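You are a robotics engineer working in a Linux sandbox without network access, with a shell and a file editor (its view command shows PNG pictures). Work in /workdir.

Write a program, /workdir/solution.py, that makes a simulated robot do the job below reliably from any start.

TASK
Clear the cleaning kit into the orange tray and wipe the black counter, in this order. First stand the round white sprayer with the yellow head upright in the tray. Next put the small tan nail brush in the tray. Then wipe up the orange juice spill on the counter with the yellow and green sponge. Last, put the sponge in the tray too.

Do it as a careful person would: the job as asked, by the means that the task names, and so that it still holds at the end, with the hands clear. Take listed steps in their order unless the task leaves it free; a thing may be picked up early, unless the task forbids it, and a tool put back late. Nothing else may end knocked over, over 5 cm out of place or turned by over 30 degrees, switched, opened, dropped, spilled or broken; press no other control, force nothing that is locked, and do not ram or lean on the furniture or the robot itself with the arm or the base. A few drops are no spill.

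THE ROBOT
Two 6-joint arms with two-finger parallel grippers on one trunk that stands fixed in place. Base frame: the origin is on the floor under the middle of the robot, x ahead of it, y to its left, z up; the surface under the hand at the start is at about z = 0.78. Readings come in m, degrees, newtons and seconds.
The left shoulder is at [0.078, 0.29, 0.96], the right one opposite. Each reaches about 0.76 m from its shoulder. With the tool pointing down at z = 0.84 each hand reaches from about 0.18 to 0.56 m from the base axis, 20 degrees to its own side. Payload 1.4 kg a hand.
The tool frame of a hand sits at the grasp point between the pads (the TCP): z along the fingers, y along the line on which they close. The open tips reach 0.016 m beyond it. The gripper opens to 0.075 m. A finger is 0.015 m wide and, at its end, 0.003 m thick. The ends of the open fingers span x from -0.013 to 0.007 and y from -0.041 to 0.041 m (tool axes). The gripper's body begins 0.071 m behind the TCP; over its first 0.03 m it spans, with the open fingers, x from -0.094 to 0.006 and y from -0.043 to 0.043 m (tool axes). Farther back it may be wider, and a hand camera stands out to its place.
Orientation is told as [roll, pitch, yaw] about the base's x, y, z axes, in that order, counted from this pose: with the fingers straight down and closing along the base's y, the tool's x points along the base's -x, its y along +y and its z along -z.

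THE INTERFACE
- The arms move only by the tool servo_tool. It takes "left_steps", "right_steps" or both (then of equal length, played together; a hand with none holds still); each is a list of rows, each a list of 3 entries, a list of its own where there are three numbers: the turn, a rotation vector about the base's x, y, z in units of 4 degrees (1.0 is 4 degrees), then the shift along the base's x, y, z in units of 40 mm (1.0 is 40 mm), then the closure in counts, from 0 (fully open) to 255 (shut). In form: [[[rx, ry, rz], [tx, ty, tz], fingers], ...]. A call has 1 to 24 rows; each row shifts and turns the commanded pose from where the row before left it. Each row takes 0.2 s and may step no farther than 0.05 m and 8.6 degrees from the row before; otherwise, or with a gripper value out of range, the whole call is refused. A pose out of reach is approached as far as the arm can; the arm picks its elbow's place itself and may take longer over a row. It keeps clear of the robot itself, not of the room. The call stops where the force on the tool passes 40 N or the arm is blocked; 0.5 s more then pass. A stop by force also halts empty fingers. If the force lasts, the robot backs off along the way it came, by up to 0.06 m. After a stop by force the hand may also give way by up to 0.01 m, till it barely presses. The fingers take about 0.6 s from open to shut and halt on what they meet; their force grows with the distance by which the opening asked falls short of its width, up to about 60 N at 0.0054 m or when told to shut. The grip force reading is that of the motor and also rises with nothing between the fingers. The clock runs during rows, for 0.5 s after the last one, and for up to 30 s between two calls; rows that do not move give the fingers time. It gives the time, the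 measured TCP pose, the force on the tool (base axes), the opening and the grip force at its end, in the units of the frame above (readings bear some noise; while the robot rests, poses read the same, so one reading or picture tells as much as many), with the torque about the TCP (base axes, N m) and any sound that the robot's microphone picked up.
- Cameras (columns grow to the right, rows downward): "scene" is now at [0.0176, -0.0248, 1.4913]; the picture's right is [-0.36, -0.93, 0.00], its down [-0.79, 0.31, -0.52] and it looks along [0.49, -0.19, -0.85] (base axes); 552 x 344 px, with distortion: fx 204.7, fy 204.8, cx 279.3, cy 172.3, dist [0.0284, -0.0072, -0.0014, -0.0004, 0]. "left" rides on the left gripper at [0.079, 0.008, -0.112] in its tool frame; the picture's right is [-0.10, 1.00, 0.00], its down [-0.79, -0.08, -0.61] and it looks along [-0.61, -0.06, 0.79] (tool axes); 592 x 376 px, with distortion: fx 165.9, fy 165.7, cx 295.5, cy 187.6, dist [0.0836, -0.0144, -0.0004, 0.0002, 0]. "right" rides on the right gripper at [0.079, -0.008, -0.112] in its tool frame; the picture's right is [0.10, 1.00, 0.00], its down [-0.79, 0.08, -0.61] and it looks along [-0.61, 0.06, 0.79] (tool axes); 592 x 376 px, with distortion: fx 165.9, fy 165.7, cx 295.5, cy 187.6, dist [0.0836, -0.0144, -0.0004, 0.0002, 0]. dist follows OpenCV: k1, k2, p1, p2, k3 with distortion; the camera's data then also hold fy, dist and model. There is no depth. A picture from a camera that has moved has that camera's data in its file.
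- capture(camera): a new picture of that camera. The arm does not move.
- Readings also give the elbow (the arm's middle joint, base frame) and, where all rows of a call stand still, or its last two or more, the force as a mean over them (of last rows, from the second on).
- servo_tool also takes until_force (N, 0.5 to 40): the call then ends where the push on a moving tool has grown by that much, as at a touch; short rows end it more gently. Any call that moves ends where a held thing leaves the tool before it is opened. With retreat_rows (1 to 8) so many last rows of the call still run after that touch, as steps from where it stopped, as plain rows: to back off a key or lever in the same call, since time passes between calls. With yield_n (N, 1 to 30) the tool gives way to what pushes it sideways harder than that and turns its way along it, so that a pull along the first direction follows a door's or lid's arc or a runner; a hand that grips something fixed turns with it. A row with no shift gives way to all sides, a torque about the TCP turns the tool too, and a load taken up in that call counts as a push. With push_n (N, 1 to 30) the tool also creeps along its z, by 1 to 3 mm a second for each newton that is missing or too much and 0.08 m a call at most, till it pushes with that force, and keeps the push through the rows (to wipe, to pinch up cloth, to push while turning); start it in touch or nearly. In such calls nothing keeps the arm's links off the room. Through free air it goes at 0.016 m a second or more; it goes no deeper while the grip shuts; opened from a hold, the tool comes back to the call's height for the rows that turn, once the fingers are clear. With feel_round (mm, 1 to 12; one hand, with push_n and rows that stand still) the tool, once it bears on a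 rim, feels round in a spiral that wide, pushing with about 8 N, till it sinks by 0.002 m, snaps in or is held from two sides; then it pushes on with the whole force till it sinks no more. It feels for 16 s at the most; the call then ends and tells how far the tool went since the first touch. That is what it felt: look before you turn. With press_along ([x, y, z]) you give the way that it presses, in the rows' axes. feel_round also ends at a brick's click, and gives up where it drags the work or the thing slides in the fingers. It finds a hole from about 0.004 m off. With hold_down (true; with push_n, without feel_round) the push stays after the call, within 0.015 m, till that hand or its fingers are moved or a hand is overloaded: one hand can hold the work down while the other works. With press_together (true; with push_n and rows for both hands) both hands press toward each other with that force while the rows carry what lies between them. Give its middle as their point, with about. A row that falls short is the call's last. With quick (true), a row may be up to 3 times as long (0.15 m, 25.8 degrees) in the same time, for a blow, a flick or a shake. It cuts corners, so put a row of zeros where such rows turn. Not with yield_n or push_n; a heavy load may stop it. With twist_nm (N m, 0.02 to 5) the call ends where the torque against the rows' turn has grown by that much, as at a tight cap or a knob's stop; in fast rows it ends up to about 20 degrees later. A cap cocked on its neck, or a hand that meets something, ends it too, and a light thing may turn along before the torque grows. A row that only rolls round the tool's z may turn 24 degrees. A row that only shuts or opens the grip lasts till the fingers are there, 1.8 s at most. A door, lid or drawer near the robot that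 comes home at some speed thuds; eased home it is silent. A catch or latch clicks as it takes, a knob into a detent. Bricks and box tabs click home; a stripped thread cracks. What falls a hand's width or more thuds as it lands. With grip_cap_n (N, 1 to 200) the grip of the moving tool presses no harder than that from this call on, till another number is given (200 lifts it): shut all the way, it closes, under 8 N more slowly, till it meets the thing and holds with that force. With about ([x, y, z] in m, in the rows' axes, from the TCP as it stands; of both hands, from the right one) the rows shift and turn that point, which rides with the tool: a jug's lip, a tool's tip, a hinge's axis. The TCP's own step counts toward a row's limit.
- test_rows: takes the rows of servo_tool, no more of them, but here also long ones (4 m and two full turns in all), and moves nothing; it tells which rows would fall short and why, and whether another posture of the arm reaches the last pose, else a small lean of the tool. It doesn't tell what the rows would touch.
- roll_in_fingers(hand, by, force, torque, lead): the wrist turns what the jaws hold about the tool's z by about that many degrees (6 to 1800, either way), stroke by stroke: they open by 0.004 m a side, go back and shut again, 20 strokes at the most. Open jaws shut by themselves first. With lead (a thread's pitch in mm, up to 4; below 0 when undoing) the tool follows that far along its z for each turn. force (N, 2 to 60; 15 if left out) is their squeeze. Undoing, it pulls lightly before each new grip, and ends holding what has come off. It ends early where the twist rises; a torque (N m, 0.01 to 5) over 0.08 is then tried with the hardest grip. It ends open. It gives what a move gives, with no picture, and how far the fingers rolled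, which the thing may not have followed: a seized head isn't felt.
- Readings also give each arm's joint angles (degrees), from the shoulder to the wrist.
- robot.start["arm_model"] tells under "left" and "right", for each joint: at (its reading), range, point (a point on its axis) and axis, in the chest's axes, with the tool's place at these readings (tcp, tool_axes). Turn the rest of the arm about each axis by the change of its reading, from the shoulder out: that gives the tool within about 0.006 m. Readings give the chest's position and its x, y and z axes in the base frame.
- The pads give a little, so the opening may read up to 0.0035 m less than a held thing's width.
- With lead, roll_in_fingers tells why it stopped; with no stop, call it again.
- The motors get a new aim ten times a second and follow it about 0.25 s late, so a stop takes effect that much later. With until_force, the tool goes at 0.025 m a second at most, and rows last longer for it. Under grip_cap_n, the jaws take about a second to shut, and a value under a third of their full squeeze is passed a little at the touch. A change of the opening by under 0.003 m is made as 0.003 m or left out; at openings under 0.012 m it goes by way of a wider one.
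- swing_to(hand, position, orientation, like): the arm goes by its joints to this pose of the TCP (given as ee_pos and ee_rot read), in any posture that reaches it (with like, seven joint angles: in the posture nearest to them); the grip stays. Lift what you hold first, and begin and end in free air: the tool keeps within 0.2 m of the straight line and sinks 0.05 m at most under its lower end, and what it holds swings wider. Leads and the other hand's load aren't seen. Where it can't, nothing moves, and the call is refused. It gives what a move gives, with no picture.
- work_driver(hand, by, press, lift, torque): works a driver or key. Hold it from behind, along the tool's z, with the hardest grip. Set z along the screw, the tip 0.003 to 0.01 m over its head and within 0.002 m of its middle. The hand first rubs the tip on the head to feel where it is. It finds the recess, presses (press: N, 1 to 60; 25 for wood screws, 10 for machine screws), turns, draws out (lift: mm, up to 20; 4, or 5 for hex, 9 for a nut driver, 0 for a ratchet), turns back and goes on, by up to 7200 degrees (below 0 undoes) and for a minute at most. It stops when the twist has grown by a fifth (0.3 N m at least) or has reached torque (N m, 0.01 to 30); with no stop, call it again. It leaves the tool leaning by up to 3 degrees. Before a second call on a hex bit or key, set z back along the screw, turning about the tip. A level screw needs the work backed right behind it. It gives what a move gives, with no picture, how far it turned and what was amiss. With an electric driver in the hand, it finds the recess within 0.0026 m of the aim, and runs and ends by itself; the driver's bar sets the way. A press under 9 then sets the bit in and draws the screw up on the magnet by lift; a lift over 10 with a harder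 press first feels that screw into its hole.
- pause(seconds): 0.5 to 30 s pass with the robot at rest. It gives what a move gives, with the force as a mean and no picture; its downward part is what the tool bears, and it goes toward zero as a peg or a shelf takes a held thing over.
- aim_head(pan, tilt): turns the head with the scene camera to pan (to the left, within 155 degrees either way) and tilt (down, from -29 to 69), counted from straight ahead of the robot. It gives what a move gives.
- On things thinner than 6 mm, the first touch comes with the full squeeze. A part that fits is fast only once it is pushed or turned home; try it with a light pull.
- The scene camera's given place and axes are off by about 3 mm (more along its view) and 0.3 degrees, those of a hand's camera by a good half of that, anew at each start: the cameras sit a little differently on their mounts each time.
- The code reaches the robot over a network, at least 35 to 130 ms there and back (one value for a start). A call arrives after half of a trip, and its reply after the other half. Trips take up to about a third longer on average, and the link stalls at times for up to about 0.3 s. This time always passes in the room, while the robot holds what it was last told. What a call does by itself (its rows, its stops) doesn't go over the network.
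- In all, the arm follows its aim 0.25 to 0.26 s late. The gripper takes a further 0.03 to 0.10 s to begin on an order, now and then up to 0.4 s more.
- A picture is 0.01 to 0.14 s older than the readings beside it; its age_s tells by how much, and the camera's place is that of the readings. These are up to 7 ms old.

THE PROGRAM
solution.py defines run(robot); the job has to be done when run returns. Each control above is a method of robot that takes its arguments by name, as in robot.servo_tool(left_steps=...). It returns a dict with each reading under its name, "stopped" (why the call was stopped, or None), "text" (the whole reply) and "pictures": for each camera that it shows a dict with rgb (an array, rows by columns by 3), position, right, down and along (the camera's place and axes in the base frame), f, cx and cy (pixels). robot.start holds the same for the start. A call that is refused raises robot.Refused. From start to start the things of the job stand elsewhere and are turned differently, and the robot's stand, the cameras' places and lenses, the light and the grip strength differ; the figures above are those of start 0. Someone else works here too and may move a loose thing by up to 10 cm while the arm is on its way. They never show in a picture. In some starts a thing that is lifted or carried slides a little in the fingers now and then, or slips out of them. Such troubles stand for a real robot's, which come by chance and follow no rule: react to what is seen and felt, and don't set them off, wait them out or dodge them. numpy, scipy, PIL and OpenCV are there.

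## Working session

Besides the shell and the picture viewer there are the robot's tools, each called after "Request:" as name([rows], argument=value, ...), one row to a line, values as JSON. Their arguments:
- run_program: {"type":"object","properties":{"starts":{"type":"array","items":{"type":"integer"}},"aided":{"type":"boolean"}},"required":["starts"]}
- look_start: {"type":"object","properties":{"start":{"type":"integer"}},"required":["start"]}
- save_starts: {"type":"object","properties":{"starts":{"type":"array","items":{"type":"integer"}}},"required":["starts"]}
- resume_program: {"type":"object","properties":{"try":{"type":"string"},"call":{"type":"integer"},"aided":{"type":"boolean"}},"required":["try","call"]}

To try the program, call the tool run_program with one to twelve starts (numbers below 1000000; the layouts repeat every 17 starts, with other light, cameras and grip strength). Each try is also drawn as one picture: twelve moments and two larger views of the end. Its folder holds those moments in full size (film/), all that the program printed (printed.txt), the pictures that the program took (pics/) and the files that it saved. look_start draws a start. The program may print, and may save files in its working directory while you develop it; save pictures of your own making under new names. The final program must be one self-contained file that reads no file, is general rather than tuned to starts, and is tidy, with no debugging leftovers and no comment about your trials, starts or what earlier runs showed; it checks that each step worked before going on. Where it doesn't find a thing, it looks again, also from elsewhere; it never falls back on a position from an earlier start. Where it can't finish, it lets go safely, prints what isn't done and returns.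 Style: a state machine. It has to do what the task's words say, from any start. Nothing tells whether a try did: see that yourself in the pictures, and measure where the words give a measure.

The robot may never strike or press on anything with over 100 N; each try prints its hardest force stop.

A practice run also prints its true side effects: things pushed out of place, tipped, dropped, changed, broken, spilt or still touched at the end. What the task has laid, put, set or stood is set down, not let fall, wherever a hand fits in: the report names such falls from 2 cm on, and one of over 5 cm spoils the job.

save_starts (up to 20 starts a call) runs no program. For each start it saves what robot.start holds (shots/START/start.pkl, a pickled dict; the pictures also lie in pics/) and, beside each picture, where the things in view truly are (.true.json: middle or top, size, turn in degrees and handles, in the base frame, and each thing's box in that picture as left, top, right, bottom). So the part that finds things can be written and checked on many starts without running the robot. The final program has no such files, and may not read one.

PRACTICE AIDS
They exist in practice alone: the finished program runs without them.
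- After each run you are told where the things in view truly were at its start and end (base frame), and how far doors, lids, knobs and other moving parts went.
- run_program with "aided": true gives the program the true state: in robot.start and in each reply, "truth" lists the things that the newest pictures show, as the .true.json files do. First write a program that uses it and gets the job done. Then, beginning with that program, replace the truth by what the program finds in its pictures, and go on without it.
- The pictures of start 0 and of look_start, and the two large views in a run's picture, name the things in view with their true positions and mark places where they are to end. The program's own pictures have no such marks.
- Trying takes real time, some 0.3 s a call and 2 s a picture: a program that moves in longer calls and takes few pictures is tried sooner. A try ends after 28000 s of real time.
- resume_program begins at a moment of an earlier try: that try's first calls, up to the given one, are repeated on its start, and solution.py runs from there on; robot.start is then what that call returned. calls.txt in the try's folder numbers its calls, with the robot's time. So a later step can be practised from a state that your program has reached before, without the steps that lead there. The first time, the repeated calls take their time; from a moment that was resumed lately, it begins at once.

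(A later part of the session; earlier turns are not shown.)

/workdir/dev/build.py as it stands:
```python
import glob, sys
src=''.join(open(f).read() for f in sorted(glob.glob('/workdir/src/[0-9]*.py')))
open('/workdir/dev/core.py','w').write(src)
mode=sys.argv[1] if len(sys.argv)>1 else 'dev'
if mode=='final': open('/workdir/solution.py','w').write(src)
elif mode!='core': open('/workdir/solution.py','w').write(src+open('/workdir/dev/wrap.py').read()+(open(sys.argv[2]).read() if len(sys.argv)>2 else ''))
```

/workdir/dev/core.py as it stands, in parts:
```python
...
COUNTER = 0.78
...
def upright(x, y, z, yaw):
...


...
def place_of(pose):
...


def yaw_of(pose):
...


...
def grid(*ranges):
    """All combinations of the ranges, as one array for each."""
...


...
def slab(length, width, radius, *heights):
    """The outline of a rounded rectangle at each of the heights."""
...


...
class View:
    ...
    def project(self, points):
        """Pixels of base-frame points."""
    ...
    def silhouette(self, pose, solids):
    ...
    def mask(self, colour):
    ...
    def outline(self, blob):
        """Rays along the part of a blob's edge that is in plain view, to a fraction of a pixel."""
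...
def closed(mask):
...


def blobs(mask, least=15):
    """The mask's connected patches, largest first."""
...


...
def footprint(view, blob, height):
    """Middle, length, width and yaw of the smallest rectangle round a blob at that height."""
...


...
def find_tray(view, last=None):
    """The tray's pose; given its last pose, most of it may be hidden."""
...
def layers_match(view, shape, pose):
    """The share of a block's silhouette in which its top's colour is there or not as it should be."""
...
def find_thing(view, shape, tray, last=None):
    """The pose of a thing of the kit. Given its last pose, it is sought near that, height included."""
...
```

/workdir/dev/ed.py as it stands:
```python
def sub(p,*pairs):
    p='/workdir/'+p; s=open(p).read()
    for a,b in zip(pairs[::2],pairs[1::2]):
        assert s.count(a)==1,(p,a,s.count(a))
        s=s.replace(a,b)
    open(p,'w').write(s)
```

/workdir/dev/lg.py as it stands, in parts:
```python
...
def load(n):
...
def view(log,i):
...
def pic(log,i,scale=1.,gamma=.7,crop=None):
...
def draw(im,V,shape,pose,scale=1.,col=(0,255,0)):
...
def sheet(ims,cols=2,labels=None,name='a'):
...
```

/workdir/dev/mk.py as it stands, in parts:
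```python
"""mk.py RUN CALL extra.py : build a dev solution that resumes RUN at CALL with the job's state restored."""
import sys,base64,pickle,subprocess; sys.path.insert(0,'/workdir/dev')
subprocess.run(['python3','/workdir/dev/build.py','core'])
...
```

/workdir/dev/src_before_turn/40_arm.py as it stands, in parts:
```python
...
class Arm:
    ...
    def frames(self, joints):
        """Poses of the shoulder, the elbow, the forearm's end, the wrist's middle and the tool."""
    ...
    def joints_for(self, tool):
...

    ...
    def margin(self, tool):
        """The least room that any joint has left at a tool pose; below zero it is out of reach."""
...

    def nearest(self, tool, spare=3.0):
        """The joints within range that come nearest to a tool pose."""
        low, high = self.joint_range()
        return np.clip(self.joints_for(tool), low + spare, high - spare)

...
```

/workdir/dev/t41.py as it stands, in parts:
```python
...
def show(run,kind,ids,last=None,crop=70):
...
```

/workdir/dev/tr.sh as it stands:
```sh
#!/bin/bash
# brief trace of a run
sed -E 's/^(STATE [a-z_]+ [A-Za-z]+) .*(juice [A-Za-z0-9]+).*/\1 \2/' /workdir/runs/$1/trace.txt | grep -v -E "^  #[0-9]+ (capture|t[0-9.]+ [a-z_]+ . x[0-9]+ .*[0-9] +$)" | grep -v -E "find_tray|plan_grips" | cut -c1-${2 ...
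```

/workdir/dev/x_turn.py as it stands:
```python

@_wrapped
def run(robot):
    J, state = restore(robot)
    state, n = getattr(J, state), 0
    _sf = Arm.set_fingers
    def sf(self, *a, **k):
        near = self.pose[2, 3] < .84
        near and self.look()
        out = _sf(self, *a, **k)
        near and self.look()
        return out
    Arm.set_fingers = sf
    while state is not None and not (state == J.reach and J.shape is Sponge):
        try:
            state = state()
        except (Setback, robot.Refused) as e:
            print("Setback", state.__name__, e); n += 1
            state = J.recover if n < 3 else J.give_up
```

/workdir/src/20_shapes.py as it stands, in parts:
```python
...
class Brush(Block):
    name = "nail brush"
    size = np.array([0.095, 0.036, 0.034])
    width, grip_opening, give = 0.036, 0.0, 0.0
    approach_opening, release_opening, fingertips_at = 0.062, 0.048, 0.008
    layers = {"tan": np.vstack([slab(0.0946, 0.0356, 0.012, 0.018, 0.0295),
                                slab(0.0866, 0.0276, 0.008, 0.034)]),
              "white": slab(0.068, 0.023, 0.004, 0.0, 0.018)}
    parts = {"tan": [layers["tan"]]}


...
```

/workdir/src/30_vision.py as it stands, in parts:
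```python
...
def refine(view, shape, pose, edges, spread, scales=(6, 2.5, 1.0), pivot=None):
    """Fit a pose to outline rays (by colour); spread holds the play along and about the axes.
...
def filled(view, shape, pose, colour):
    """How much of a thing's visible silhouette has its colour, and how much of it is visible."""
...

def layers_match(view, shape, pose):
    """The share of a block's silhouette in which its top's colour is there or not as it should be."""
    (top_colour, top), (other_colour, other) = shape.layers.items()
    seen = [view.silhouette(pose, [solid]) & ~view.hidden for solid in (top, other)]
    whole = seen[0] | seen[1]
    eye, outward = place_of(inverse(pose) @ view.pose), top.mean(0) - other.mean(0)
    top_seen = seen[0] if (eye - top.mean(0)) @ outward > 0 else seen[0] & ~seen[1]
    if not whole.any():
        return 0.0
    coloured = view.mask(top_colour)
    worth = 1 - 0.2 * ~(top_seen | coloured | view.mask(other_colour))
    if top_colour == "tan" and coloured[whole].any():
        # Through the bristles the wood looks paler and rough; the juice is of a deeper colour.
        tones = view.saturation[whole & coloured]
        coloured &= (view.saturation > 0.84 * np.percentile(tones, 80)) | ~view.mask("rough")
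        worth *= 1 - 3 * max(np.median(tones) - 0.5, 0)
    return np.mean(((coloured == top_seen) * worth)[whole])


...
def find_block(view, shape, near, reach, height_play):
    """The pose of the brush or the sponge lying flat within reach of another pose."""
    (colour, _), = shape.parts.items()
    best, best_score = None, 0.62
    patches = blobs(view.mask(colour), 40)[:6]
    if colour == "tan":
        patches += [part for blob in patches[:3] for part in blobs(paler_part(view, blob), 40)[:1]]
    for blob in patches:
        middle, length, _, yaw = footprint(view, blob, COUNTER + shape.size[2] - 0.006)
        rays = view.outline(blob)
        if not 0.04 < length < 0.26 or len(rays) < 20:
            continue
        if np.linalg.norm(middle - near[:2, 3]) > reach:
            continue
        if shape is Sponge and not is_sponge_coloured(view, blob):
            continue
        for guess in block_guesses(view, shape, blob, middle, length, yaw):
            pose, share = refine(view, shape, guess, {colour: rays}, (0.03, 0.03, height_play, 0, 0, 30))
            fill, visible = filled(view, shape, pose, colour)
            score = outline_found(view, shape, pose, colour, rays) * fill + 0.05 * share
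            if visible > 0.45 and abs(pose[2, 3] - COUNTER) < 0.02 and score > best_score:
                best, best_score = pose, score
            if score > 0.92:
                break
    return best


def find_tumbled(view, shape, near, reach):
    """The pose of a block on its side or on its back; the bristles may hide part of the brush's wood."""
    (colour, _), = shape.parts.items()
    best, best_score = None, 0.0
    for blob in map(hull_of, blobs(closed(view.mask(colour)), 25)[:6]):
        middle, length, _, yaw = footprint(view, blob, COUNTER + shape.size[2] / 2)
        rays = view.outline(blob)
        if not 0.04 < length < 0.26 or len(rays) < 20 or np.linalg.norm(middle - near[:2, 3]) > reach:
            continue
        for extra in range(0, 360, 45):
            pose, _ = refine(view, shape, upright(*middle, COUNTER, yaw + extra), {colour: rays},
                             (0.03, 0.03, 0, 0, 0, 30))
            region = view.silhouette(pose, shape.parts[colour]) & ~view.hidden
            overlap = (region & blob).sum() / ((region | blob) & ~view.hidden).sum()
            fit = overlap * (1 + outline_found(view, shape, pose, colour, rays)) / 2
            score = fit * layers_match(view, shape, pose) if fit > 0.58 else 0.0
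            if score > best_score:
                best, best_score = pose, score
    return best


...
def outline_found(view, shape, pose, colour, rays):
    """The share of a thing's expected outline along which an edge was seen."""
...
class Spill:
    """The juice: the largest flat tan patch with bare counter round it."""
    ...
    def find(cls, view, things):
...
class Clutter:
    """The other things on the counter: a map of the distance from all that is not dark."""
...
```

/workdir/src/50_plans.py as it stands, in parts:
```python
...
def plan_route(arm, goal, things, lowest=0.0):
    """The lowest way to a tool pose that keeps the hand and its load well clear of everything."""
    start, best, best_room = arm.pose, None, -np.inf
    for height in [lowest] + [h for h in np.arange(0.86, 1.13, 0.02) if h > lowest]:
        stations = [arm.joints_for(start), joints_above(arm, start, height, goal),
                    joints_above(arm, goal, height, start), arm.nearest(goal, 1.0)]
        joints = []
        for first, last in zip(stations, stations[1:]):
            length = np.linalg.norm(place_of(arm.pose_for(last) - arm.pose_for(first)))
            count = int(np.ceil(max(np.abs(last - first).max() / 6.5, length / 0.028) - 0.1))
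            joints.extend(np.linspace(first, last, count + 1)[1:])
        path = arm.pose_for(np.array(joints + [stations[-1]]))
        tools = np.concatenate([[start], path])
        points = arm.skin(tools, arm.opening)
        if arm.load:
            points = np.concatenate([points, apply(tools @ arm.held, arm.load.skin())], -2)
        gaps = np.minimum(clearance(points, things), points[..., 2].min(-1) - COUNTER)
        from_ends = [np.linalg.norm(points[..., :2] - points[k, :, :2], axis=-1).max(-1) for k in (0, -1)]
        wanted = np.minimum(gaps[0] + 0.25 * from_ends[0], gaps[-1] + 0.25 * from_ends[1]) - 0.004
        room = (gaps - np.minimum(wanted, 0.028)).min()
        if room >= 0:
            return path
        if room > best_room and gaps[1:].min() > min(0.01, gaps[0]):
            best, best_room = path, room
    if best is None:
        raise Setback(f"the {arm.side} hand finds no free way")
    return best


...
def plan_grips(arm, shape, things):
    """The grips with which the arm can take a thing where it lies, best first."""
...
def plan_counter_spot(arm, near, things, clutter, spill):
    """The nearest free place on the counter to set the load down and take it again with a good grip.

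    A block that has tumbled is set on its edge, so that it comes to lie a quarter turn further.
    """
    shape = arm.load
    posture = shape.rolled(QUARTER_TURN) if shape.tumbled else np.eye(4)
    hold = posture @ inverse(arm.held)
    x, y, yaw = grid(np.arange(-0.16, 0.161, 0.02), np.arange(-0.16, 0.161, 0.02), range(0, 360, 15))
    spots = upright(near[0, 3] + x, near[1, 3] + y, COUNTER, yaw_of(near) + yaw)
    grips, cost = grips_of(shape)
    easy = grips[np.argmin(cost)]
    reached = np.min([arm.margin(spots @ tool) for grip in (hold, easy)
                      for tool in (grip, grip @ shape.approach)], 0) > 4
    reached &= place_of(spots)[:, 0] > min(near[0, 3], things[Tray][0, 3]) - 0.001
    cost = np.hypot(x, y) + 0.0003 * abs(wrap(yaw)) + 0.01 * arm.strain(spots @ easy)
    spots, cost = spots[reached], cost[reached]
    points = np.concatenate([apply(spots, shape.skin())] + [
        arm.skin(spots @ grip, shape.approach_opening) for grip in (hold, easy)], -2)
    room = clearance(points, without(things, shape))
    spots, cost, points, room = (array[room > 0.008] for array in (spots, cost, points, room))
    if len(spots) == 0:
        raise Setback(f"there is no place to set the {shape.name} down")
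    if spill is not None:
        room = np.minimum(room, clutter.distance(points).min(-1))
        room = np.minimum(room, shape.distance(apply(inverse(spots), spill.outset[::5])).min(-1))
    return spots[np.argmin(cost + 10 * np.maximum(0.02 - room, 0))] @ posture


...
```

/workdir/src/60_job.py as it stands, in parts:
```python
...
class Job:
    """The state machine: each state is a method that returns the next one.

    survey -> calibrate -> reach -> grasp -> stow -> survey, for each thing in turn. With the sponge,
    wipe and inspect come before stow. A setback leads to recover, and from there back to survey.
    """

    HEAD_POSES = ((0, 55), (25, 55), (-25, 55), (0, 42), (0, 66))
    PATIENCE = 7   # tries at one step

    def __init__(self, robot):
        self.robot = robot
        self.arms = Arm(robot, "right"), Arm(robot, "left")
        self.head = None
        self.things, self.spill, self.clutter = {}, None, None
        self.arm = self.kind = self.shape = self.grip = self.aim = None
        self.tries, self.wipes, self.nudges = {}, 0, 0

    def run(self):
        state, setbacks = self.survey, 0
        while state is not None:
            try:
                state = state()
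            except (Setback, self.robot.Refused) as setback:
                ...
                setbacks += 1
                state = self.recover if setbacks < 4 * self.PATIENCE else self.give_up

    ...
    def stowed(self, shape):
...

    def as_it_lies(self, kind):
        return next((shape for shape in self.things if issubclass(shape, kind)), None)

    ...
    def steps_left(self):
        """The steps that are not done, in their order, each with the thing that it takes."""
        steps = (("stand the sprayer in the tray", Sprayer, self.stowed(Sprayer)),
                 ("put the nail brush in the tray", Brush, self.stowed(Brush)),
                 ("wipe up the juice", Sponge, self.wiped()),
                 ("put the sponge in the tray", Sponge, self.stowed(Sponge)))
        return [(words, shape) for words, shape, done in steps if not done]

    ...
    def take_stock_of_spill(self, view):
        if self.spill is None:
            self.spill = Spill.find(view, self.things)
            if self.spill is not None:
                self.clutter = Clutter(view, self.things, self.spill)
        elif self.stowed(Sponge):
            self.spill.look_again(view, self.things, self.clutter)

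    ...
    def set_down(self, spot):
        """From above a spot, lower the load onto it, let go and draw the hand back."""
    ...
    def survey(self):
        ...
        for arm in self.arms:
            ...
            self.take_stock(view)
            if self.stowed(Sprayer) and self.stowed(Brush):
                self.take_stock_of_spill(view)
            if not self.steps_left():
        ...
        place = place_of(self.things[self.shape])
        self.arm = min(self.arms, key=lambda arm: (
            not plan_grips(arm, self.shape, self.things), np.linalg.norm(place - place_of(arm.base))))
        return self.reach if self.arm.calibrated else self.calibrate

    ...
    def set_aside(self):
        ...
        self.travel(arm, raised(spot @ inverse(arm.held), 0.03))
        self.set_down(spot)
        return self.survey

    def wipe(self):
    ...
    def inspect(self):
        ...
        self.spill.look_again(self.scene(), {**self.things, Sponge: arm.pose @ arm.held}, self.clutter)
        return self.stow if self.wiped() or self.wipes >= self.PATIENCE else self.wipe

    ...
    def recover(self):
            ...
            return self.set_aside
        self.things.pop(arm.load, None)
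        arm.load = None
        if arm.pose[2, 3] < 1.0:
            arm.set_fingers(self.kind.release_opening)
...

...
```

View /workdir/viz/a.png

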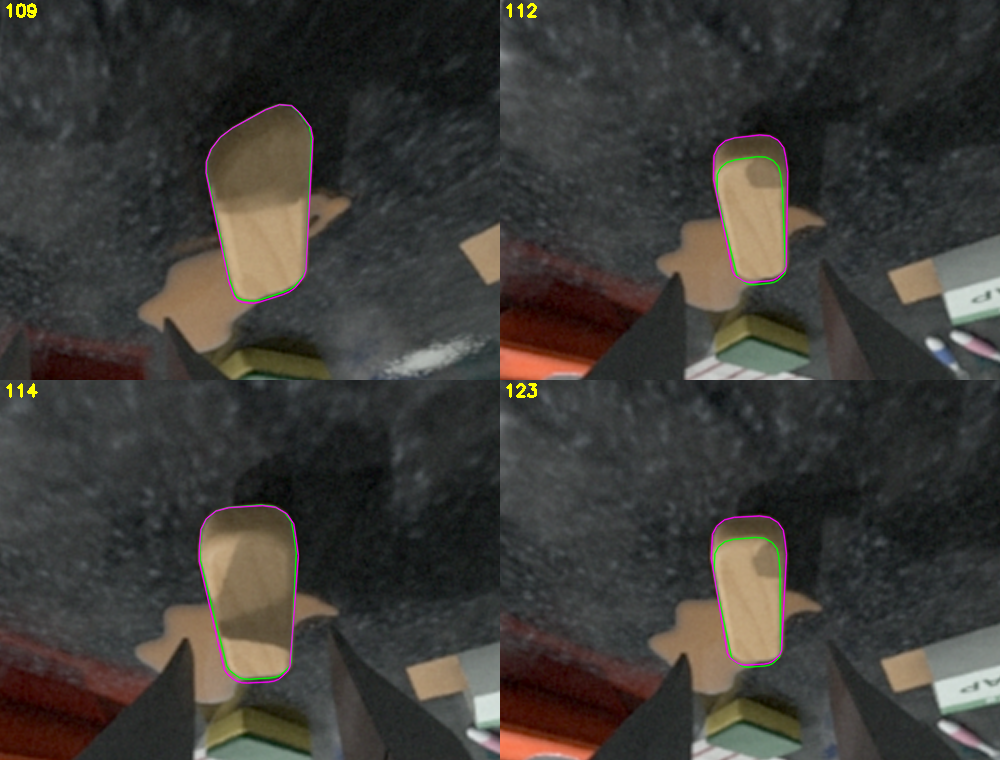

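```bash
cd /workdir && cat > /tmp/e1.py <<'E'
import sys; sys.path.insert(0,'/workdir/dev')
from ed import sub
sub('src/30_vision.py',
'''            pose, share = refine(view, shape, guess, {colour: rays}, (0.03, 0.03, height_play, 0, 0, 30))
            fill, visible = filled(view, shape, pose, colour)
            score = outline_found(view, shape, pose, colour, rays) * fill + 0.05 * share
            if visible > 0.45 and abs(pose[2, 3] - COUNTER) < 0.02 and score > best_score:
''','''            for play in (height_play, 0.0):
                pose, share = refine(view, shape, guess, {colour: rays}, (0.03, 0.03, play, 0, 0, 30))
                if -0.007 < pose[2, 3] - COUNTER < 0.014:
                    break
            fill, visible = filled(view, shape, pose, colour)
            score = outline_found(view, shape, pose, colour, rays) * fill + 0.05 * share
            if visible > 0.45 and score > best_score:
''')
sub('src/40_arm.py',
'''    def nearest(self, tool, spare=3.0):''',
'''    def clears_trunk(self, tool):
        """Whether the forearm's end stays ahead of the robot's body, or above it."""
        end = place_of(self.frames(self.joints_for(tool))[2])
        return (end[..., 0] > 0.21) | (end[..., 2] > 1.0)

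    def nearest(self, tool, spare=3.0):''')
sub('src/50_plans.py',
'''    x, y, yaw = grid(np.arange(-0.16, 0.161, 0.02), np.arange(-0.16, 0.161, 0.02), range(0, 360, 15))
''','''    x, y, yaw = grid(np.arange(-0.2, 0.21, 0.02), np.arange(-0.24, 0.25, 0.02), range(0, 360, 15))
''',
'''    reached = np.min([arm.margin(spots @ tool) for grip in (hold, easy)
                      for tool in (grip, grip @ shape.approach)], 0) > 4
''','''    reached = np.all([(arm.margin(spots @ tool) > 4) & arm.clears_trunk(spots @ tool)
                      for grip in (hold, easy) for tool in (grip, grip @ shape.approach)], 0)
''')
sub('src/60_job.py',
'''    PATIENCE = 7   # tries at one step
''','''    PATIENCE = 12   # tries at one step
    MOST_WIPES = 7
''',
'''self.arm = self.kind = self.shape = self.grip = self.aim = None''',
'''self.arm = self.kind = self.shape = self.grip = self.aim = self.fallen = None''',
'''setbacks < 4 * self.PATIENCE''','''setbacks < 2 * self.PATIENCE''',
'''    def as_it_lies(self, kind):''','''    def put_away(self, kind):
        """A thing that has slipped from the fingers into the tray still has to be set down there."""
        return self.stowed(kind) and kind is not self.fallen

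    def as_it_lies(self, kind):''',
'''Sprayer, self.stowed(Sprayer)),''','''Sprayer, self.put_away(Sprayer)),''',
'''Brush, self.stowed(Brush)),''','''Brush, self.put_away(Brush)),''',
'''Sponge, self.stowed(Sponge)))''','''Sponge, self.put_away(Sponge)))''',
'''        if self.spill is None:
            self.spill = Spill.find(view, self.things)
            if self.spill is not None:
                self.clutter = Clutter(view, self.things, self.spill)
        elif self.stowed(Sponge):
''','''        if self.wipes == 0:
            spill = Spill.find(view, self.things)
            if spill is not None:
                self.spill, self.clutter = spill, Clutter(view, self.things, spill)
        elif self.stowed(Sponge):
''',
'''            if self.stowed(Sprayer) and self.stowed(Brush):
''','''            if self.stowed(Sprayer) and self.as_it_lies(Brush):
''',
'''        self.arm = min(self.arms, key=lambda arm: (
            not plan_grips(arm, self.shape, self.things), np.linalg.norm(place - place_of(arm.base))))
''','''        able = [arm for arm in self.arms if plan_grips(arm, self.shape, self.things)]
        if self.fallen is self.kind and self.stowed(self.kind) and (not able or self.tries[step] == self.PATIENCE):
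            self.fallen = None
            return self.survey
        self.arm = min(able or self.arms, key=lambda arm: np.linalg.norm(place - place_of(arm.base)))
''',
'''self.wipes >= self.PATIENCE''','''self.wipes >= self.MOST_WIPES''',
'''                self.set_down(spot)
                return self.survey
        raise''','''                self.fallen = None
                self.set_down(spot)
                return self.survey
        raise''',
'''        self.things.pop(arm.load, None)
        arm.load = None
''','''        if arm.load:
            self.things.pop(arm.load, None)
            self.fallen, arm.load = self.kind, None
''')
E
python3 /tmp/e1.py && python3 dev/mk.py 021_3003 66 dev/x_turn.py
```

```text
state survey [(0, 'survey'), (4, 'calibrate'), (12, 'reach'), (16, 'grasp'), (29, 'stow'), (39, 'survey'), (41, 'calibrate'), (48, 'reach'), (51, 'grasp'), (62, 'stow'), (63, 'recover'), (65, 'survey'), (69, 'reach'), (72, 'recover'), (74, 'survey'), (81, 'reach'), (87, 'recover'), (89, 'survey'), (96, 'reach'), (102, 'recover'), (104, 'survey'), (111, 'reach'), (116, 'recover'), (118, 'survey'), (121, 'reach'), (126, 'recover'), (128, 'survey'), (132, 'reach'), (135, 'recover'), (137, 'survey'), (144, 'give_up')]
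```

Request:
resume_program(try="021_start3003", call=66)

```text
start 3003: the program ran to its end; ended at 171 s after 60 calls; force stops 0; side effects: nailbrush tipped; sponge was laid on the spill, not wiped over it; picture: runs/025_start3003/film.png
truly, at the start (base frame, m): water sprayer middle [0.41, -0.27, 0.851], turned -90.0 degrees; tray top [0.42, -0.03, 0.784], turned -90.0 degrees; nail brush middle [0.329, 0.246, 0.797], turned -170.0 degrees; sponge middle [0.564, 0.175, 0.796]; red trigger middle [0.41, -0.231, 0.924], turned to -0.0 degrees (shut 0.0, open 20.0); yellow spray head middle [0.41, -0.254, 0.88], turned -90.0 degrees; orange tray middle [0.42, -0.03, 0.809], turned -90.0 degrees; checked cloth middle [0.628, -0.184, 0.792], its own corners [[0.675, -0.123, 0.781], [0.551, -0.095, 0.781], [0.556, -0.281, 0.781], [0.668, -0.243, 0.781]], 52% lying open; red-striped cloth middle [0.665, 0.015, 0.781], its own corners [[0.554, 0.104, 0.782], [0.565, -0.089, 0.782], [0.775, -0.07, 0.781], [0.762, 0.12, 0.782]], 97% lying open
truly, at the end (base frame, m): water sprayer middle [0.452, -0.097, 0.855], turned -148.0 degrees; tray top [0.42, -0.03, 0.784], turned -90.0 degrees; nail brush middle [0.441, 0.38, 0.797], turned -107.0 degrees; sponge middle [0.564, 0.175, 0.796]; laundry capsule middle [0.591, 0.533, 0.794], turned 4.0 degrees; laundry capsule middle [0.589, 0.576, 0.794], turned -2.0 degrees; yellow spray head middle [0.466, -0.088, 0.884], turned -148.0 degrees; empty soap carton middle [0.606, 0.384, 0.797], turned -104.0 degrees
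truly, parts that move: red trigger turns from 0 (shut) to 20 (open) degrees: -0 at the start, -0 to -0 on the way, -0 at the end; top counter drawer slides from 0 (shut) to 420 (open) mm: 0 at the start, 0 to 0 on the way, 0 at the end; middle counter drawer slides from 0 (shut) to 420 (open) mm: 0 at the start, 0 to 0 on the way, 0 at the end; bathroom cleaner trigger turns from 0 (shut) to 20 (open) degrees: -0 at the start, -0 to -0 on the way, -0 at the end
Setback reach the nail brush is not where it was
Setback reach the nail brush is not where it was
Setback reach the nail brush is not where it was
Not done: put the nail brush in the tray; wipe up the juice; put the sponge in the tray
```

```bash
cd /workdir && bash dev/tr.sh 025_start3003 170 | cut -c1-170 | head -70; grep -n capture runs/025_start3003/trace.txt | tr '\n' ' '
```

```text
STATE survey Brush juice None
STATE reach BrushOnBack juice 672
    look_closely BrushOnBack(0.329 0.293 0.780 y-168 t0)
STATE grasp BrushOnBack juice 672
  #9 t104.3 servo l x3  [0.3299, 0.2968, 0.862] [0.6, 5.1, 16.0] [0.7, -0.7, 2.4] 0.0624 0.1   err -1.4 0.4 -0.6
    look_closely BrushOnBack(0.329 0.294 0.780 y-168 t0)
  #11 t105.5 servo l x1  [0.3285, 0.2982, 0.8542] [0.9, 5.5, 15.7] [2.0, -0.7, 0.0] 0.0624 0.2   err 0.5 1.0 0.4
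  #12 t106.3 servo l x1  [0.3294, 0.2965, 0.8465] [0.8, 4.8, 16.0] [1.3, 0.7, 2.2] 0.0624 0.0   err -0.1 -1.0 -0.0
  #13 t107.1 servo l x1  [0.328, 0.2977, 0.838] [0.8, 5.4, 15.6] [-0.8, -1.0, 1.3] 0.0624 0.1   err 1.0 0.5 0.8
  #14 t107.9 servo l x1  [0.3302, 0.2975, 0.8316] [0.7, 4.8, 15.9] [-0.9, 0.3, 0.9] 0.0624 0.0   err -1.2 -0.2 -0.9
  #15 t108.7 servo l x1  [0.3284, 0.2972, 0.8228] [0.7, 4.9, 15.9] [-0.4, -1.0, 2.1] 0.0624 0.1   err 0.5 -0.1 0.1
  #20 t112.5 servo l x4  [0.327, 0.2971, 0.8472] [0.7, 5.2, 15.9] [0.4, -0.3, -3.1] 0.0273 51.2   err 0.5 1.2 -0.6
STATE set_aside BrushOnBack juice 672
    plan_counter_spot (0.465 0.369 0.796 y-108 t72)
  #23 t119.0 servo l x1  [0.4451, 0.3795, 0.8257] [-68.8, 7.2, 73.4] [-3.0, -0.8, 4.3] 0.0271 51.5   err 0.3 0.6 0.6
  #25 t120.0 servo l x2  [0.4459, 0.3787, 0.8135] [-69.0, 7.3, 72.9] [-1.4, -0.4, 3.1] 0.0271 52.1   err 0.8 -0.3 1.4
  #27 t121.7 servo l x5  [0.4448, 0.3801, 0.7967] [-69.0, 7.4, 73.3] [-0.9, -0.4, 2.6] 0.0271 52.1   err -0.3 -0.0 -0.1
  #31 t125.3 servo l x6  [0.3834, 0.3971, 0.8231] [-70.3, 7.7, 73.1] [2.3, -0.7, -3.4] 0.0481 0.2   err 1.3 -1.7 1.0
STATE survey BrushOnBack juice 672
STATE reach BrushOnSide juice 677
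    look_closely BrushOnSide(0.452 0.371 0.780 y76 t0)
SETBACK the nail brush is not where it was
STATE recover BrushOnSide juice 677
  #41 t142.3 servo l x6  [0.474, 0.3774, 0.9548] [0.9, 0.4, 79.6] [-6.9, -1.2, -3.3] 0.0481 0.0   err 0.6 -0.3 3.5
STATE survey BrushOnSide juice 677
STATE reach BrushOnSide juice 678
    look_closely BrushOnSide(0.453 0.371 0.780 y76 t0)
SETBACK the nail brush is not where it was
STATE recover BrushOnSide juice 678
  #51 t157.3 servo l x7  [0.4795, 0.3801, 0.9545] [-0.1, 0.2, 79.7] [-4.1, -1.6, -1.7] 0.0481 0.0   err -1.3 -0.8 2.4
STATE survey BrushOnSide juice 678
STATE reach BrushOnSide juice 680
    look_closely BrushOnSide(0.452 0.370 0.780 y76 t0)
SETBACK the nail brush is not where it was
STATE give_up BrushOnSide juice 680
cpu 11.930301982
2:  #2 capture left 3:  #3 capture right 6:  #5 capture scene 14:  #8 capture left 18:  #10 capture left 25:  #16 capture left 26:  #17 capture left 28:  #19 capture left 30:  #21 capture left 35:  #24 capture left 37:  #26 capture left 39:  #28 capture left 41:  #30 capture left 45:  #33 capture scene 53:  #36 capture left 58:  #39 capture left 65:  #43 capture scene 73:  #46 capture left 78:  #49 capture left 85:  #53 capture scene 93:  #56 capture left 98:  #59 capture left 
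```

```bash
cd /workdir && sed -n 44,60p runs/025_start3003/trace.txt | cut -c1-230; cat > dev/t45.py <<'E'
from lg import *
log=load('025_3003')
ims=[pic(log,i) for i in (28,33,36,39)]
sheet(ims,2,[28,33,36,39])
V=view(log,33); tray=find_tray(V)
for i,last in ((33,None),(36,upright(.44,.38,.78,76)),(39,upright(.452,.371,.78,76))):
    V=view(log,i)
    for way in (Brush,BrushOnSide,BrushOnBack):
        p=find_thing(V,way,tray,last); print(i,way.__name__,None if p is None else (place_of(p),yaw_of(p),layers_match(V,way,p)))
E
cd dev && python3 t45.py
```

```text
  #32 t130.5 servo l x23  [0.2554, 0.4515, 1.0328] [-0.6, -6.7, 43.9] [1.5, 2.1, 1.0] 0.0481 0.0  
  #33 capture scene
    find_tray (0.422 -0.036 0.780 y90 t0)
    plan_grips []
    plan_grips lean -0 roll 0 yaw -0
STATE reach BrushOnSide {'Tray': '(0.422 -0.036 0.780 y90 t0)', 'Sprayer': '(0.458 -0.104 0.784 y37 t0)', 'BrushOnSide': '(0.441 0.374 0.780 y-108 t0)', 'Sponge': '(0.566 0.168 0.780 y0 t0)'} juice 677 cpu 5.2
  #34 t133.1 servo l x1  [0.2552, 0.4511, 1.0337] [-0.7, -6.6, 43.9] [-1.5, -0.9, -1.4] 0.0619 0.1  
    plan_grips lean -0 roll 0 yaw -0
  #35 t136.0 servo l x11  [0.4444, 0.376, 0.8885] [4.3, 3.3, 76.2] [-1.6, -0.5, -0.1] 0.0619 0.1  
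  #36 capture left
    look_closely BrushOnSide(0.452 0.371 0.780 y76 t0)
  #37 t137.3 servo l x1  [0.4444, 0.3759, 0.8884] [4.3, 3.3, 76.2] [-1.9, 0.0, -0.1] 0.0619 0.0  
    plan_grips lean 0 roll 0 yaw 180
  #38 t138.3 servo l x2  [0.4533, 0.3722, 0.8908] [4.7, 2.5, 79.6] [-5.1, -1.7, -1.3] 0.0619 0.1  
  #39 capture left
SETBACK the nail brush is not where it was
STATE recover BrushOnSide {'Tray': '(0.422 -0.036 0.780 y90 t0)', 'Sprayer': '(0.458 -0.104 0.784 y37 t0)', 'Sponge': '(0.566 0.168 0.780 y0 t0)', 'BrushOnSide': '(0.452 0.371 0.780 y76 t0)'} juice 677 cpu 6.4
33 Brush None
33 BrushOnSide (array([0.4414, 0.3741, 0.78  ]), np.float64(-107.52546913663063), np.float64(0.7586776859504133))
33 BrushOnBack None
36 Brush (array([0.4074, 0.2478, 0.7814]), np.float64(-154.70991359344458), np.float64(0.6312428968997041))
36 BrushOnSide (array([0.4525, 0.3711, 0.78  ]), np.float64(75.93342067477856), np.float64(0.8773755656108597))
36 BrushOnBack None
39 Brush None
39 BrushOnSide None
39 BrushOnBack None
```

View /workdir/viz/a.png

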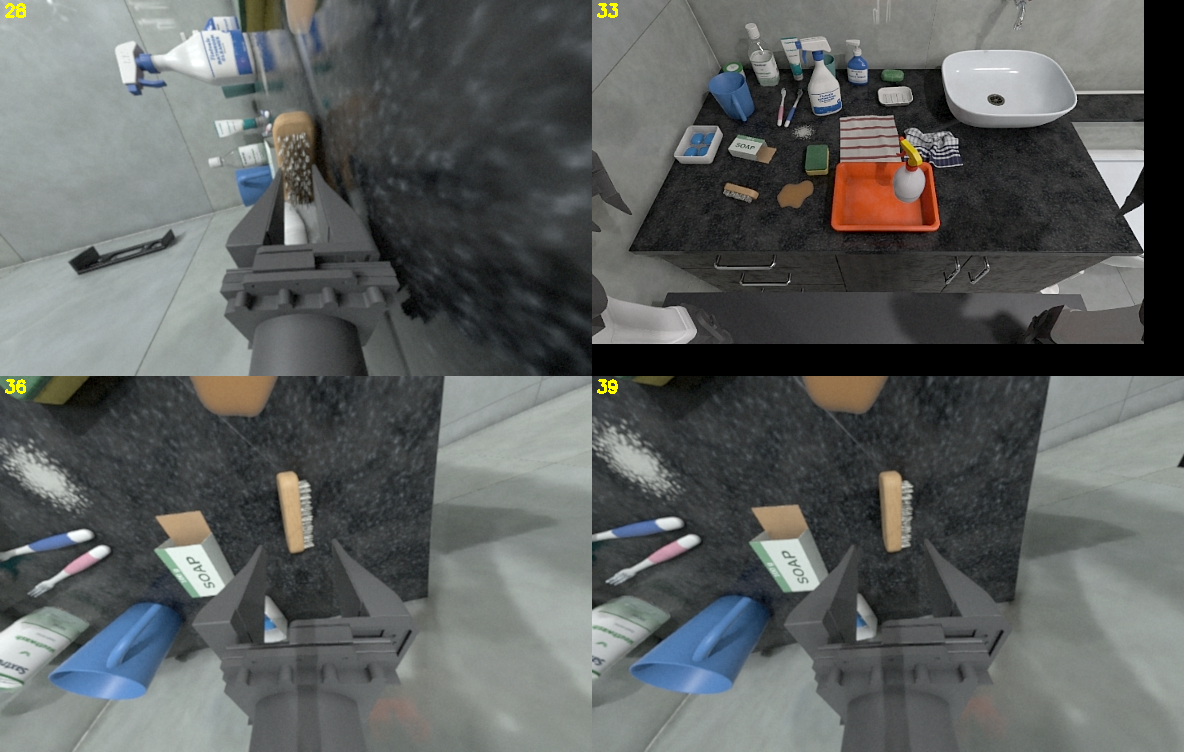

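```bash
cd /workdir && cat > dev/t45.py <<'E'
from lg import *
log=load('025_3003')
ims=[]
for i,last in ((33,upright(.44,.38,.78,76)),(36,upright(.44,.38,.78,76)),(39,upright(.452,.371,.78,76))):
    view_=V=view(log,i); shape=BrushOnSide; colour='tan'
    S=4 if i>33 else 8
    im=pic(log,i,S)
    for blob in map(hull_of, blobs(closed(V.mask(colour)), 25)[:6]):
        middle, length, _, yaw = footprint(V, blob, COUNTER + shape.size[2] / 2)
        rays = V.outline(blob)
        if np.linalg.norm(middle-last[:2,3])>.05: continue
        print(i,middle,length,len(rays))
        for r in V.project(place_of(V.pose)+rays@V.pose[:3,:3].T): cv2.circle(im,tuple(((r+.5)*S).astype(int)),1,(0,0,255),-1)
        for extra in range(0, 360, 180):
            pose, _ = refine(V, shape, upright(*middle, COUNTER, yaw + extra), {colour: rays},(0.03, 0.03, 0, 0, 0, 30))
            region = V.silhouette(pose, shape.parts[colour]) & ~V.hidden
            overlap = (region & blob).sum() / ((region | blob) & ~V.hidden).sum()
            print('  ',place_of(pose),round(yaw_of(pose)),round(overlap,2),round(outline_found(V, shape, pose, colour, rays),2),round(layers_match(V,shape,pose),2))
            draw(im,V,shape,pose,S,(0,255,0) if extra else (255,0,255))
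    c=(V.project(place_of(last)[None])[0]*S).astype(int); x0=max(0,c[0]-200); y0=max(0,c[1]-230)
    ims.append(im[y0:y0+440,x0:x0+400])
sheet(ims,3)
E
cd dev && python3 t45.py
```

```text
33 [0.4526 0.3721] 0.11201490461826324 74
   [0.4569 0.3698 0.78  ] 73 0.83 0.91 0.7
   [0.4415 0.374  0.78  ] -108 0.84 0.88 0.76
36 [0.4455 0.3755] 0.10334587842226028 188
   [0.4525 0.3711 0.78  ] 76 0.78 0.74 0.88
   [0.4359 0.3755 0.78  ] -104 0.77 0.64 0.84
39 [0.4457 0.3759] 0.10316108167171478 188
   [0.4524 0.3712 0.78  ] 78 0.7 0.46 0.86
   [0.4394 0.3749 0.78  ] -107 0.69 0.59 0.72
```

View /workdir/viz/a.png

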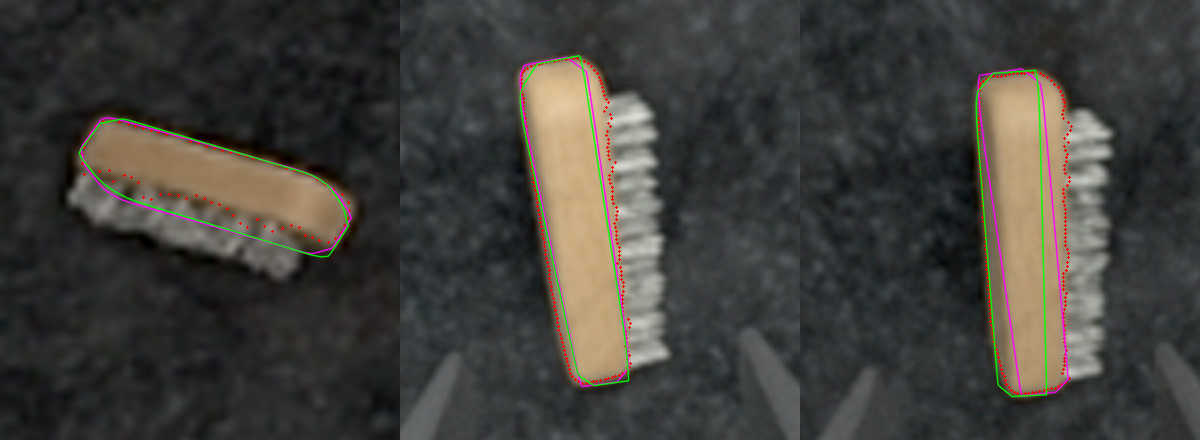

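```bash
cd /workdir && cat > /tmp/e1.py <<'E'
import sys; sys.path.insert(0,'/workdir/dev')
from ed import sub
sub('src/20_shapes.py',
'''                                slab(0.0866, 0.0276, 0.008, 0.034)]),
              "white": slab(0.068, 0.023, 0.004, 0.0, 0.018)}''',
'''                                slab(0.0866, 0.0276, 0.008, 0.0135, 0.034)]),
              "white": slab(0.074, 0.024, 0.004, 0.0, 0.0135)}''')
E
python3 /tmp/e1.py; python3 dev/build.py core; cd dev; python3 t45.py; cat t41.py t42.py
```

```text
33 [0.4526 0.3721] 0.11201490461826324 74
   [0.4539 0.37   0.78  ] 73 0.76 0.64 0.64
   [0.441 0.374 0.78 ] -108 0.76 0.64 0.83
36 [0.4455 0.3755] 0.10334587842226028 188
   [0.4503 0.3711 0.78  ] 73 0.92 1.0 0.83
   [0.4373 0.3749 0.78  ] -107 0.92 1.0 0.89
39 [0.4457 0.3759] 0.10316108167171478 188
   [0.451  0.3711 0.78  ] 74 0.87 1.0 0.89
   [0.4381 0.3748 0.78  ] -106 0.87 1.0 0.91
"""classification of blocks in given pictures"""
import sys; sys.path.insert(0,'/workdir/dev')
from lg import *
import core
def S(p): return None if p is None else '(%.3f %.3f y%.0f)'%(*place_of(p)[:2],yaw_of(p))
def show(run,kind,ids,last=None,crop=70):
    log=load(run); T=[s[1] for e in log for s in e[1].get('states',[]) if 'Tray' in s[1]['things']][0]['things']['Tray']; ims=[]
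    for i in ids:
        V=view(log,i); l=None if log[i][1]['camera']=='scene' or last is None else upright(*last,COUNTER,0); out=[]
        for sh in (kind,)+TUMBLED[kind]:
            p=find_thing(V,sh,T,l); out.append('%s %s %s'%(sh.__name__,S(p),p is not None and '%.2f'%layers_match(V,sh,p)))
        t=time.time(); f=find_either_way(V,kind,T,l); print(run,i,log[i][1]['camera'],' | '.join(out),'=>',f and f[0].__name__,'%.1fs'%(time.time()-t))
        c=V.project(place_of(f[1])[None]+[0,0,.015] if f else np.array([[*last,.8]]))[0]; r=crop if l is not None else 25; s=120/r
        im=pic(log,i,s)
        if f:
            class B: parts={'a':list(f[0].layers.values())}
            draw(im,V,B,f[1],s)
        ims.append(cv2.getRectSubPix(im,(240,240),tuple(map(float,c*s))))
    return ims
if __name__=='__main__':
    ims=show('021_3003',Brush,[67,69,72],(.33,.29))+show('022_3003',Brush,[12,15,32],(.33,.29))
    for r in('014_2','014_6','018_19'):
        log=load(r); sc=[i for i,e in enumerate(log) if e[0]=='capture' and e[1]['camera']=='scene']
        ims+=show(r,Sponge,[sc[-5],sc[-4]],(.6,.22))
    sheet(ims,4)
"""all upright sightings in logged runs: is the block still classed as upright, at the same place?"""
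import sys; sys.path.insert(0,'/workdir/dev')
from lg import *
import glob,core,os,collections
from multiprocessing import Pool
def one(d):
    log=pickle.load(open(d+'/log.pkl','rb')); out=[]; st=None
    for i,e in enumerate(log):
        if e[0]=='capture' and st and 'Tray' in (nx:=[s[1] for f in log[i:] for s in f[1].get('states',[])]+[st[1]])[0]['things']:
            T=nx[0]['things']
            if e[1]['camera']=='scene' and st[0]=='survey': jobs=[(k,None) for k in(Brush,Sponge) if k.__name__ in T]
            elif st[0] in('reach','grasp') and st[1]['shape'] in('Brush','Sponge') and not e[1].get('load') and e[1]['hand'][2,3]>.825 and st[1]['shape'] in T: jobs=[(getattr(core,st[1]['shape']),T[st[1]['shape']])]
            else: jobs=[]
            for k,l in jobs:
                V=view(log,i); f=find_either_way(V,k,T['Tray'],l); tag=(k.__name__,e[1]['camera'],in_tray(T[k.__name__],T['Tray']))
                ok=f is not None and f[0] is k and np.linalg.norm(place_of(f[1]-T[k.__name__])[:2])<.02
                out.append((tag,layers_match(V,*f) if ok else -1,os.path.basename(d),i,f and f[0].__name__))
        for s in e[1].get('states',[]): st=s
    return out
if __name__=='__main__':
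    ds=[d for p in sys.argv[1:] for d in sorted(glob.glob('/workdir/runs/%s_*'%p))]
    R=sum(Pool(os.cpu_count()).map(one,ds),[]); G=collections.defaultdict(list)
    for r in R: G[r[0]].append(r[1])
    for k,v in sorted(G.items()): v=np.array(v); print(k,len(v),'bad',(v<0).sum(),np.percentile(v[v>=0],[0,10,50]).round(2) if (v>=0).any() else '')
    print([(r[0][0],)+(round(r[1],2),)+r[2:] for r in R if r[1]<0.72 and not r[0][2] and "3003" not in r[2]][:25])
```

```bash
cd /workdir && cat > /tmp/e1.py <<'E'
import sys; sys.path.insert(0,'/workdir/dev')
from ed import sub
sub('src/30_vision.py',
'''def layers_match(view, shape, pose):
    """The share of a block's silhouette in which its top's colour is there or not as it should be."""
''','''def layers_match(view, shape, pose, rigour=0.2):
    """The share of a block's silhouette in which its top's colour is there or not as it should be.

    Where the other layer should show its colour and does not, that counts less by rigour.
    """
''',
'''worth = 1 - 0.2 * ~''','''worth = 1 - rigour * ~''',
'''score = fit * layers_match(view, shape, pose) if''','''score = fit * layers_match(view, shape, pose, 1.0) if''')
E
python3 /tmp/e1.py; python3 dev/build.py core; cd dev; cat > t45.py <<'E'
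from t41 import *
ims=show('021_3003',Brush,[67,69,72],(.33,.29))+show('025_3003',Brush,[33,36,39,43,46,49],(.44,.375))+show('024_3003',Brush,[70,76,79,81],(.35,.25))
for r in('014_2','014_6','018_19'):
    log=load(r); sc=[i for i,e in enumerate(log) if e[0]=='capture' and e[1]['camera']=='scene']
    ims+=show(r,Sponge,[sc[-5]],(.6,.22))
sheet(ims,4)
E
export OMP_NUM_THREADS=1; python3 t45.py; python3 t42.py 020 021
```

```text
021_3003 67 scene Brush None False | BrushOnSide (0.329 0.294 y-174) 0.50 | BrushOnBack (0.333 0.291 y13) 0.88 => BrushOnBack 1.0s
021_3003 69 scene Brush (0.329 0.286 y13) 0.42 | BrushOnSide (0.328 0.293 y-174) 0.54 | BrushOnBack (0.334 0.291 y13) 0.86 => BrushOnBack 1.1s
021_3003 72 left Brush None False | BrushOnSide None False | BrushOnBack (0.327 0.293 y13) 0.86 => BrushOnBack 0.5s
025_3003 33 scene Brush None False | BrushOnSide (0.442 0.374 y-109) 0.82 | BrushOnBack None False => BrushOnSide 1.2s
025_3003 36 left Brush (0.407 0.248 y-155) 0.63 | BrushOnSide (0.437 0.375 y-107) 0.89 | BrushOnBack None False => BrushOnSide 0.6s
025_3003 39 left Brush None False | BrushOnSide (0.438 0.375 y-106) 0.91 | BrushOnBack None False => BrushOnSide 0.5s
025_3003 43 scene Brush None False | BrushOnSide (0.442 0.374 y-105) 0.79 | BrushOnBack None False => BrushOnSide 1.2s
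025_3003 46 left Brush None False | BrushOnSide (0.438 0.375 y-107) 0.90 | BrushOnBack None False => BrushOnSide 0.5s
025_3003 49 left Brush None False | BrushOnSide (0.438 0.374 y-106) 0.91 | BrushOnBack None False => BrushOnSide 0.5s
024_3003 70 scene Brush None False | BrushOnSide None False | BrushOnBack None False => None 0.7s
024_3003 76 scene Brush None False | BrushOnSide (0.352 0.247 y-67) 0.87 | BrushOnBack (0.359 0.252 y113) 0.23 => BrushOnSide 1.0s
024_3003 79 left Brush None False | BrushOnSide (0.350 0.248 y-67) 0.85 | BrushOnBack None False => BrushOnSide 0.6s
024_3003 81 left Brush (0.434 0.237 y118) 0.62 | BrushOnSide (0.349 0.248 y-67) 0.85 | BrushOnBack None False => BrushOnSide 0.6s
014_2 118 scene Sponge None False | SpongeOnSide (0.550 0.205 y-112) 0.86 | SpongeOnBack (0.565 0.214 y50) 0.94 => SpongeOnBack 0.8s
014_6 108 scene Sponge (0.588 0.262 y103) 0.46 | SpongeOnSide (0.574 0.255 y102) 0.86 | SpongeOnBack (0.588 0.261 y103) 0.41 => SpongeOnSide 0.8s
018_19 169 scene Sponge None False | SpongeOnSide (0.598 0.216 y31) 0.68 | SpongeOnBack None False => SpongeOnSide 0.7s
('Brush', 'left', False) 65 bad 9 [0.61 0.81 0.93]
('Brush', 'scene', False) 65 bad 17 [0.83 0.9  0.93]
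('Brush', 'scene', True) 51 bad 0 [0.47 0.55 0.76]
('Sponge', 'left', False) 56 bad 0 [0.84 0.9  0.92]
('Sponge', 'scene', False) 95 bad 0 [0.82 0.84 0.89]
('Sponge', 'scene', True) 21 bad 0 [0.66 0.67 0.75]
[('Brush', -1, '021_start11011', 70, 'Brush')]
```

View /workdir/viz/a.png

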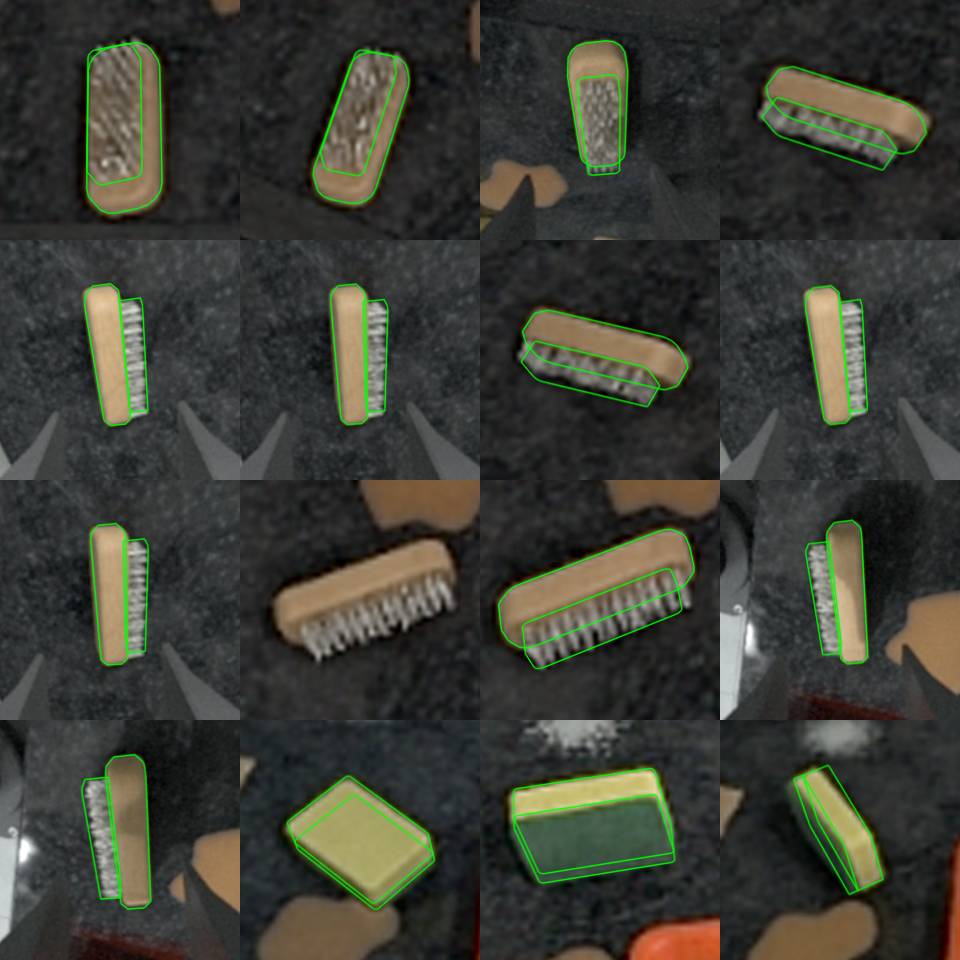

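```bash
cd /workdir/dev && cat > t45.py <<'E'
from lg import *
log=load('024_3003')
ims=[]
for i in (70,72,74,76):
    last=upright(.35,.25,.78,76)
    V=view(log,i); shape=BrushOnSide; colour='tan'
    S=8
    im=pic(log,i,S)
    for blob in map(hull_of, blobs(closed(V.mask(colour)), 25)[:6]):
        middle, length, _, yaw = footprint(V, blob, COUNTER + shape.size[2] / 2)
        rays = V.outline(blob)
        print(i,middle,length,len(rays))
        for r in V.project(place_of(V.pose)+rays@V.pose[:3,:3].T): cv2.circle(im,tuple(((r+.5)*S).astype(int)),1,(0,0,255),-1)
        if np.linalg.norm(middle-last[:2,3])>.05: continue
        for extra in range(0, 360, 180):
            pose, _ = refine(V, shape, upright(*middle, COUNTER, yaw + extra), {colour: rays},(0.03, 0.03, 0, 0, 0, 30))
            region = V.silhouette(pose, shape.parts[colour]) & ~V.hidden
            overlap = (region & blob).sum() / ((region | blob) & ~V.hidden).sum()
            print('  ',place_of(pose),round(yaw_of(pose)),round(overlap,2),round(outline_found(V, shape, pose, colour, rays),2),round(layers_match(V,shape,pose),2))
            draw(im,V,shape,pose,S,(0,255,0) if extra else (255,0,255))
    c=(V.project(place_of(last)[None])[0]*S).astype(int); x0=max(0,c[0]-200); y0=max(0,c[1]-230)
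    ims.append(im[y0:y0+340,x0:x0+400])
sheet(ims,4)
E
python3 t45.py
```

```text
70 [0.4055 0.2319] 0.18270540237426758 126
70 [0.5845 0.3324] 0.06440342962741852 51
72 [0.4076 0.2327] 0.18180586397647858 116
72 [0.5862 0.3325] 0.06549987941980362 43
74 [0.4036 0.2321] 0.1828562319278717 147
74 [0.5832 0.3332] 0.06434113532304764 67
76 [0.4384 0.2159] 0.10050371289253235 95
76 [0.3609 0.2515] 0.09874758869409561 95
   [0.364  0.2525 0.78  ] 113 0.84 1.0 0.69
   [0.3515 0.2473 0.78  ] -67 0.84 1.0 0.87
76 [0.5859 0.3334] 0.06574314087629318 52
```

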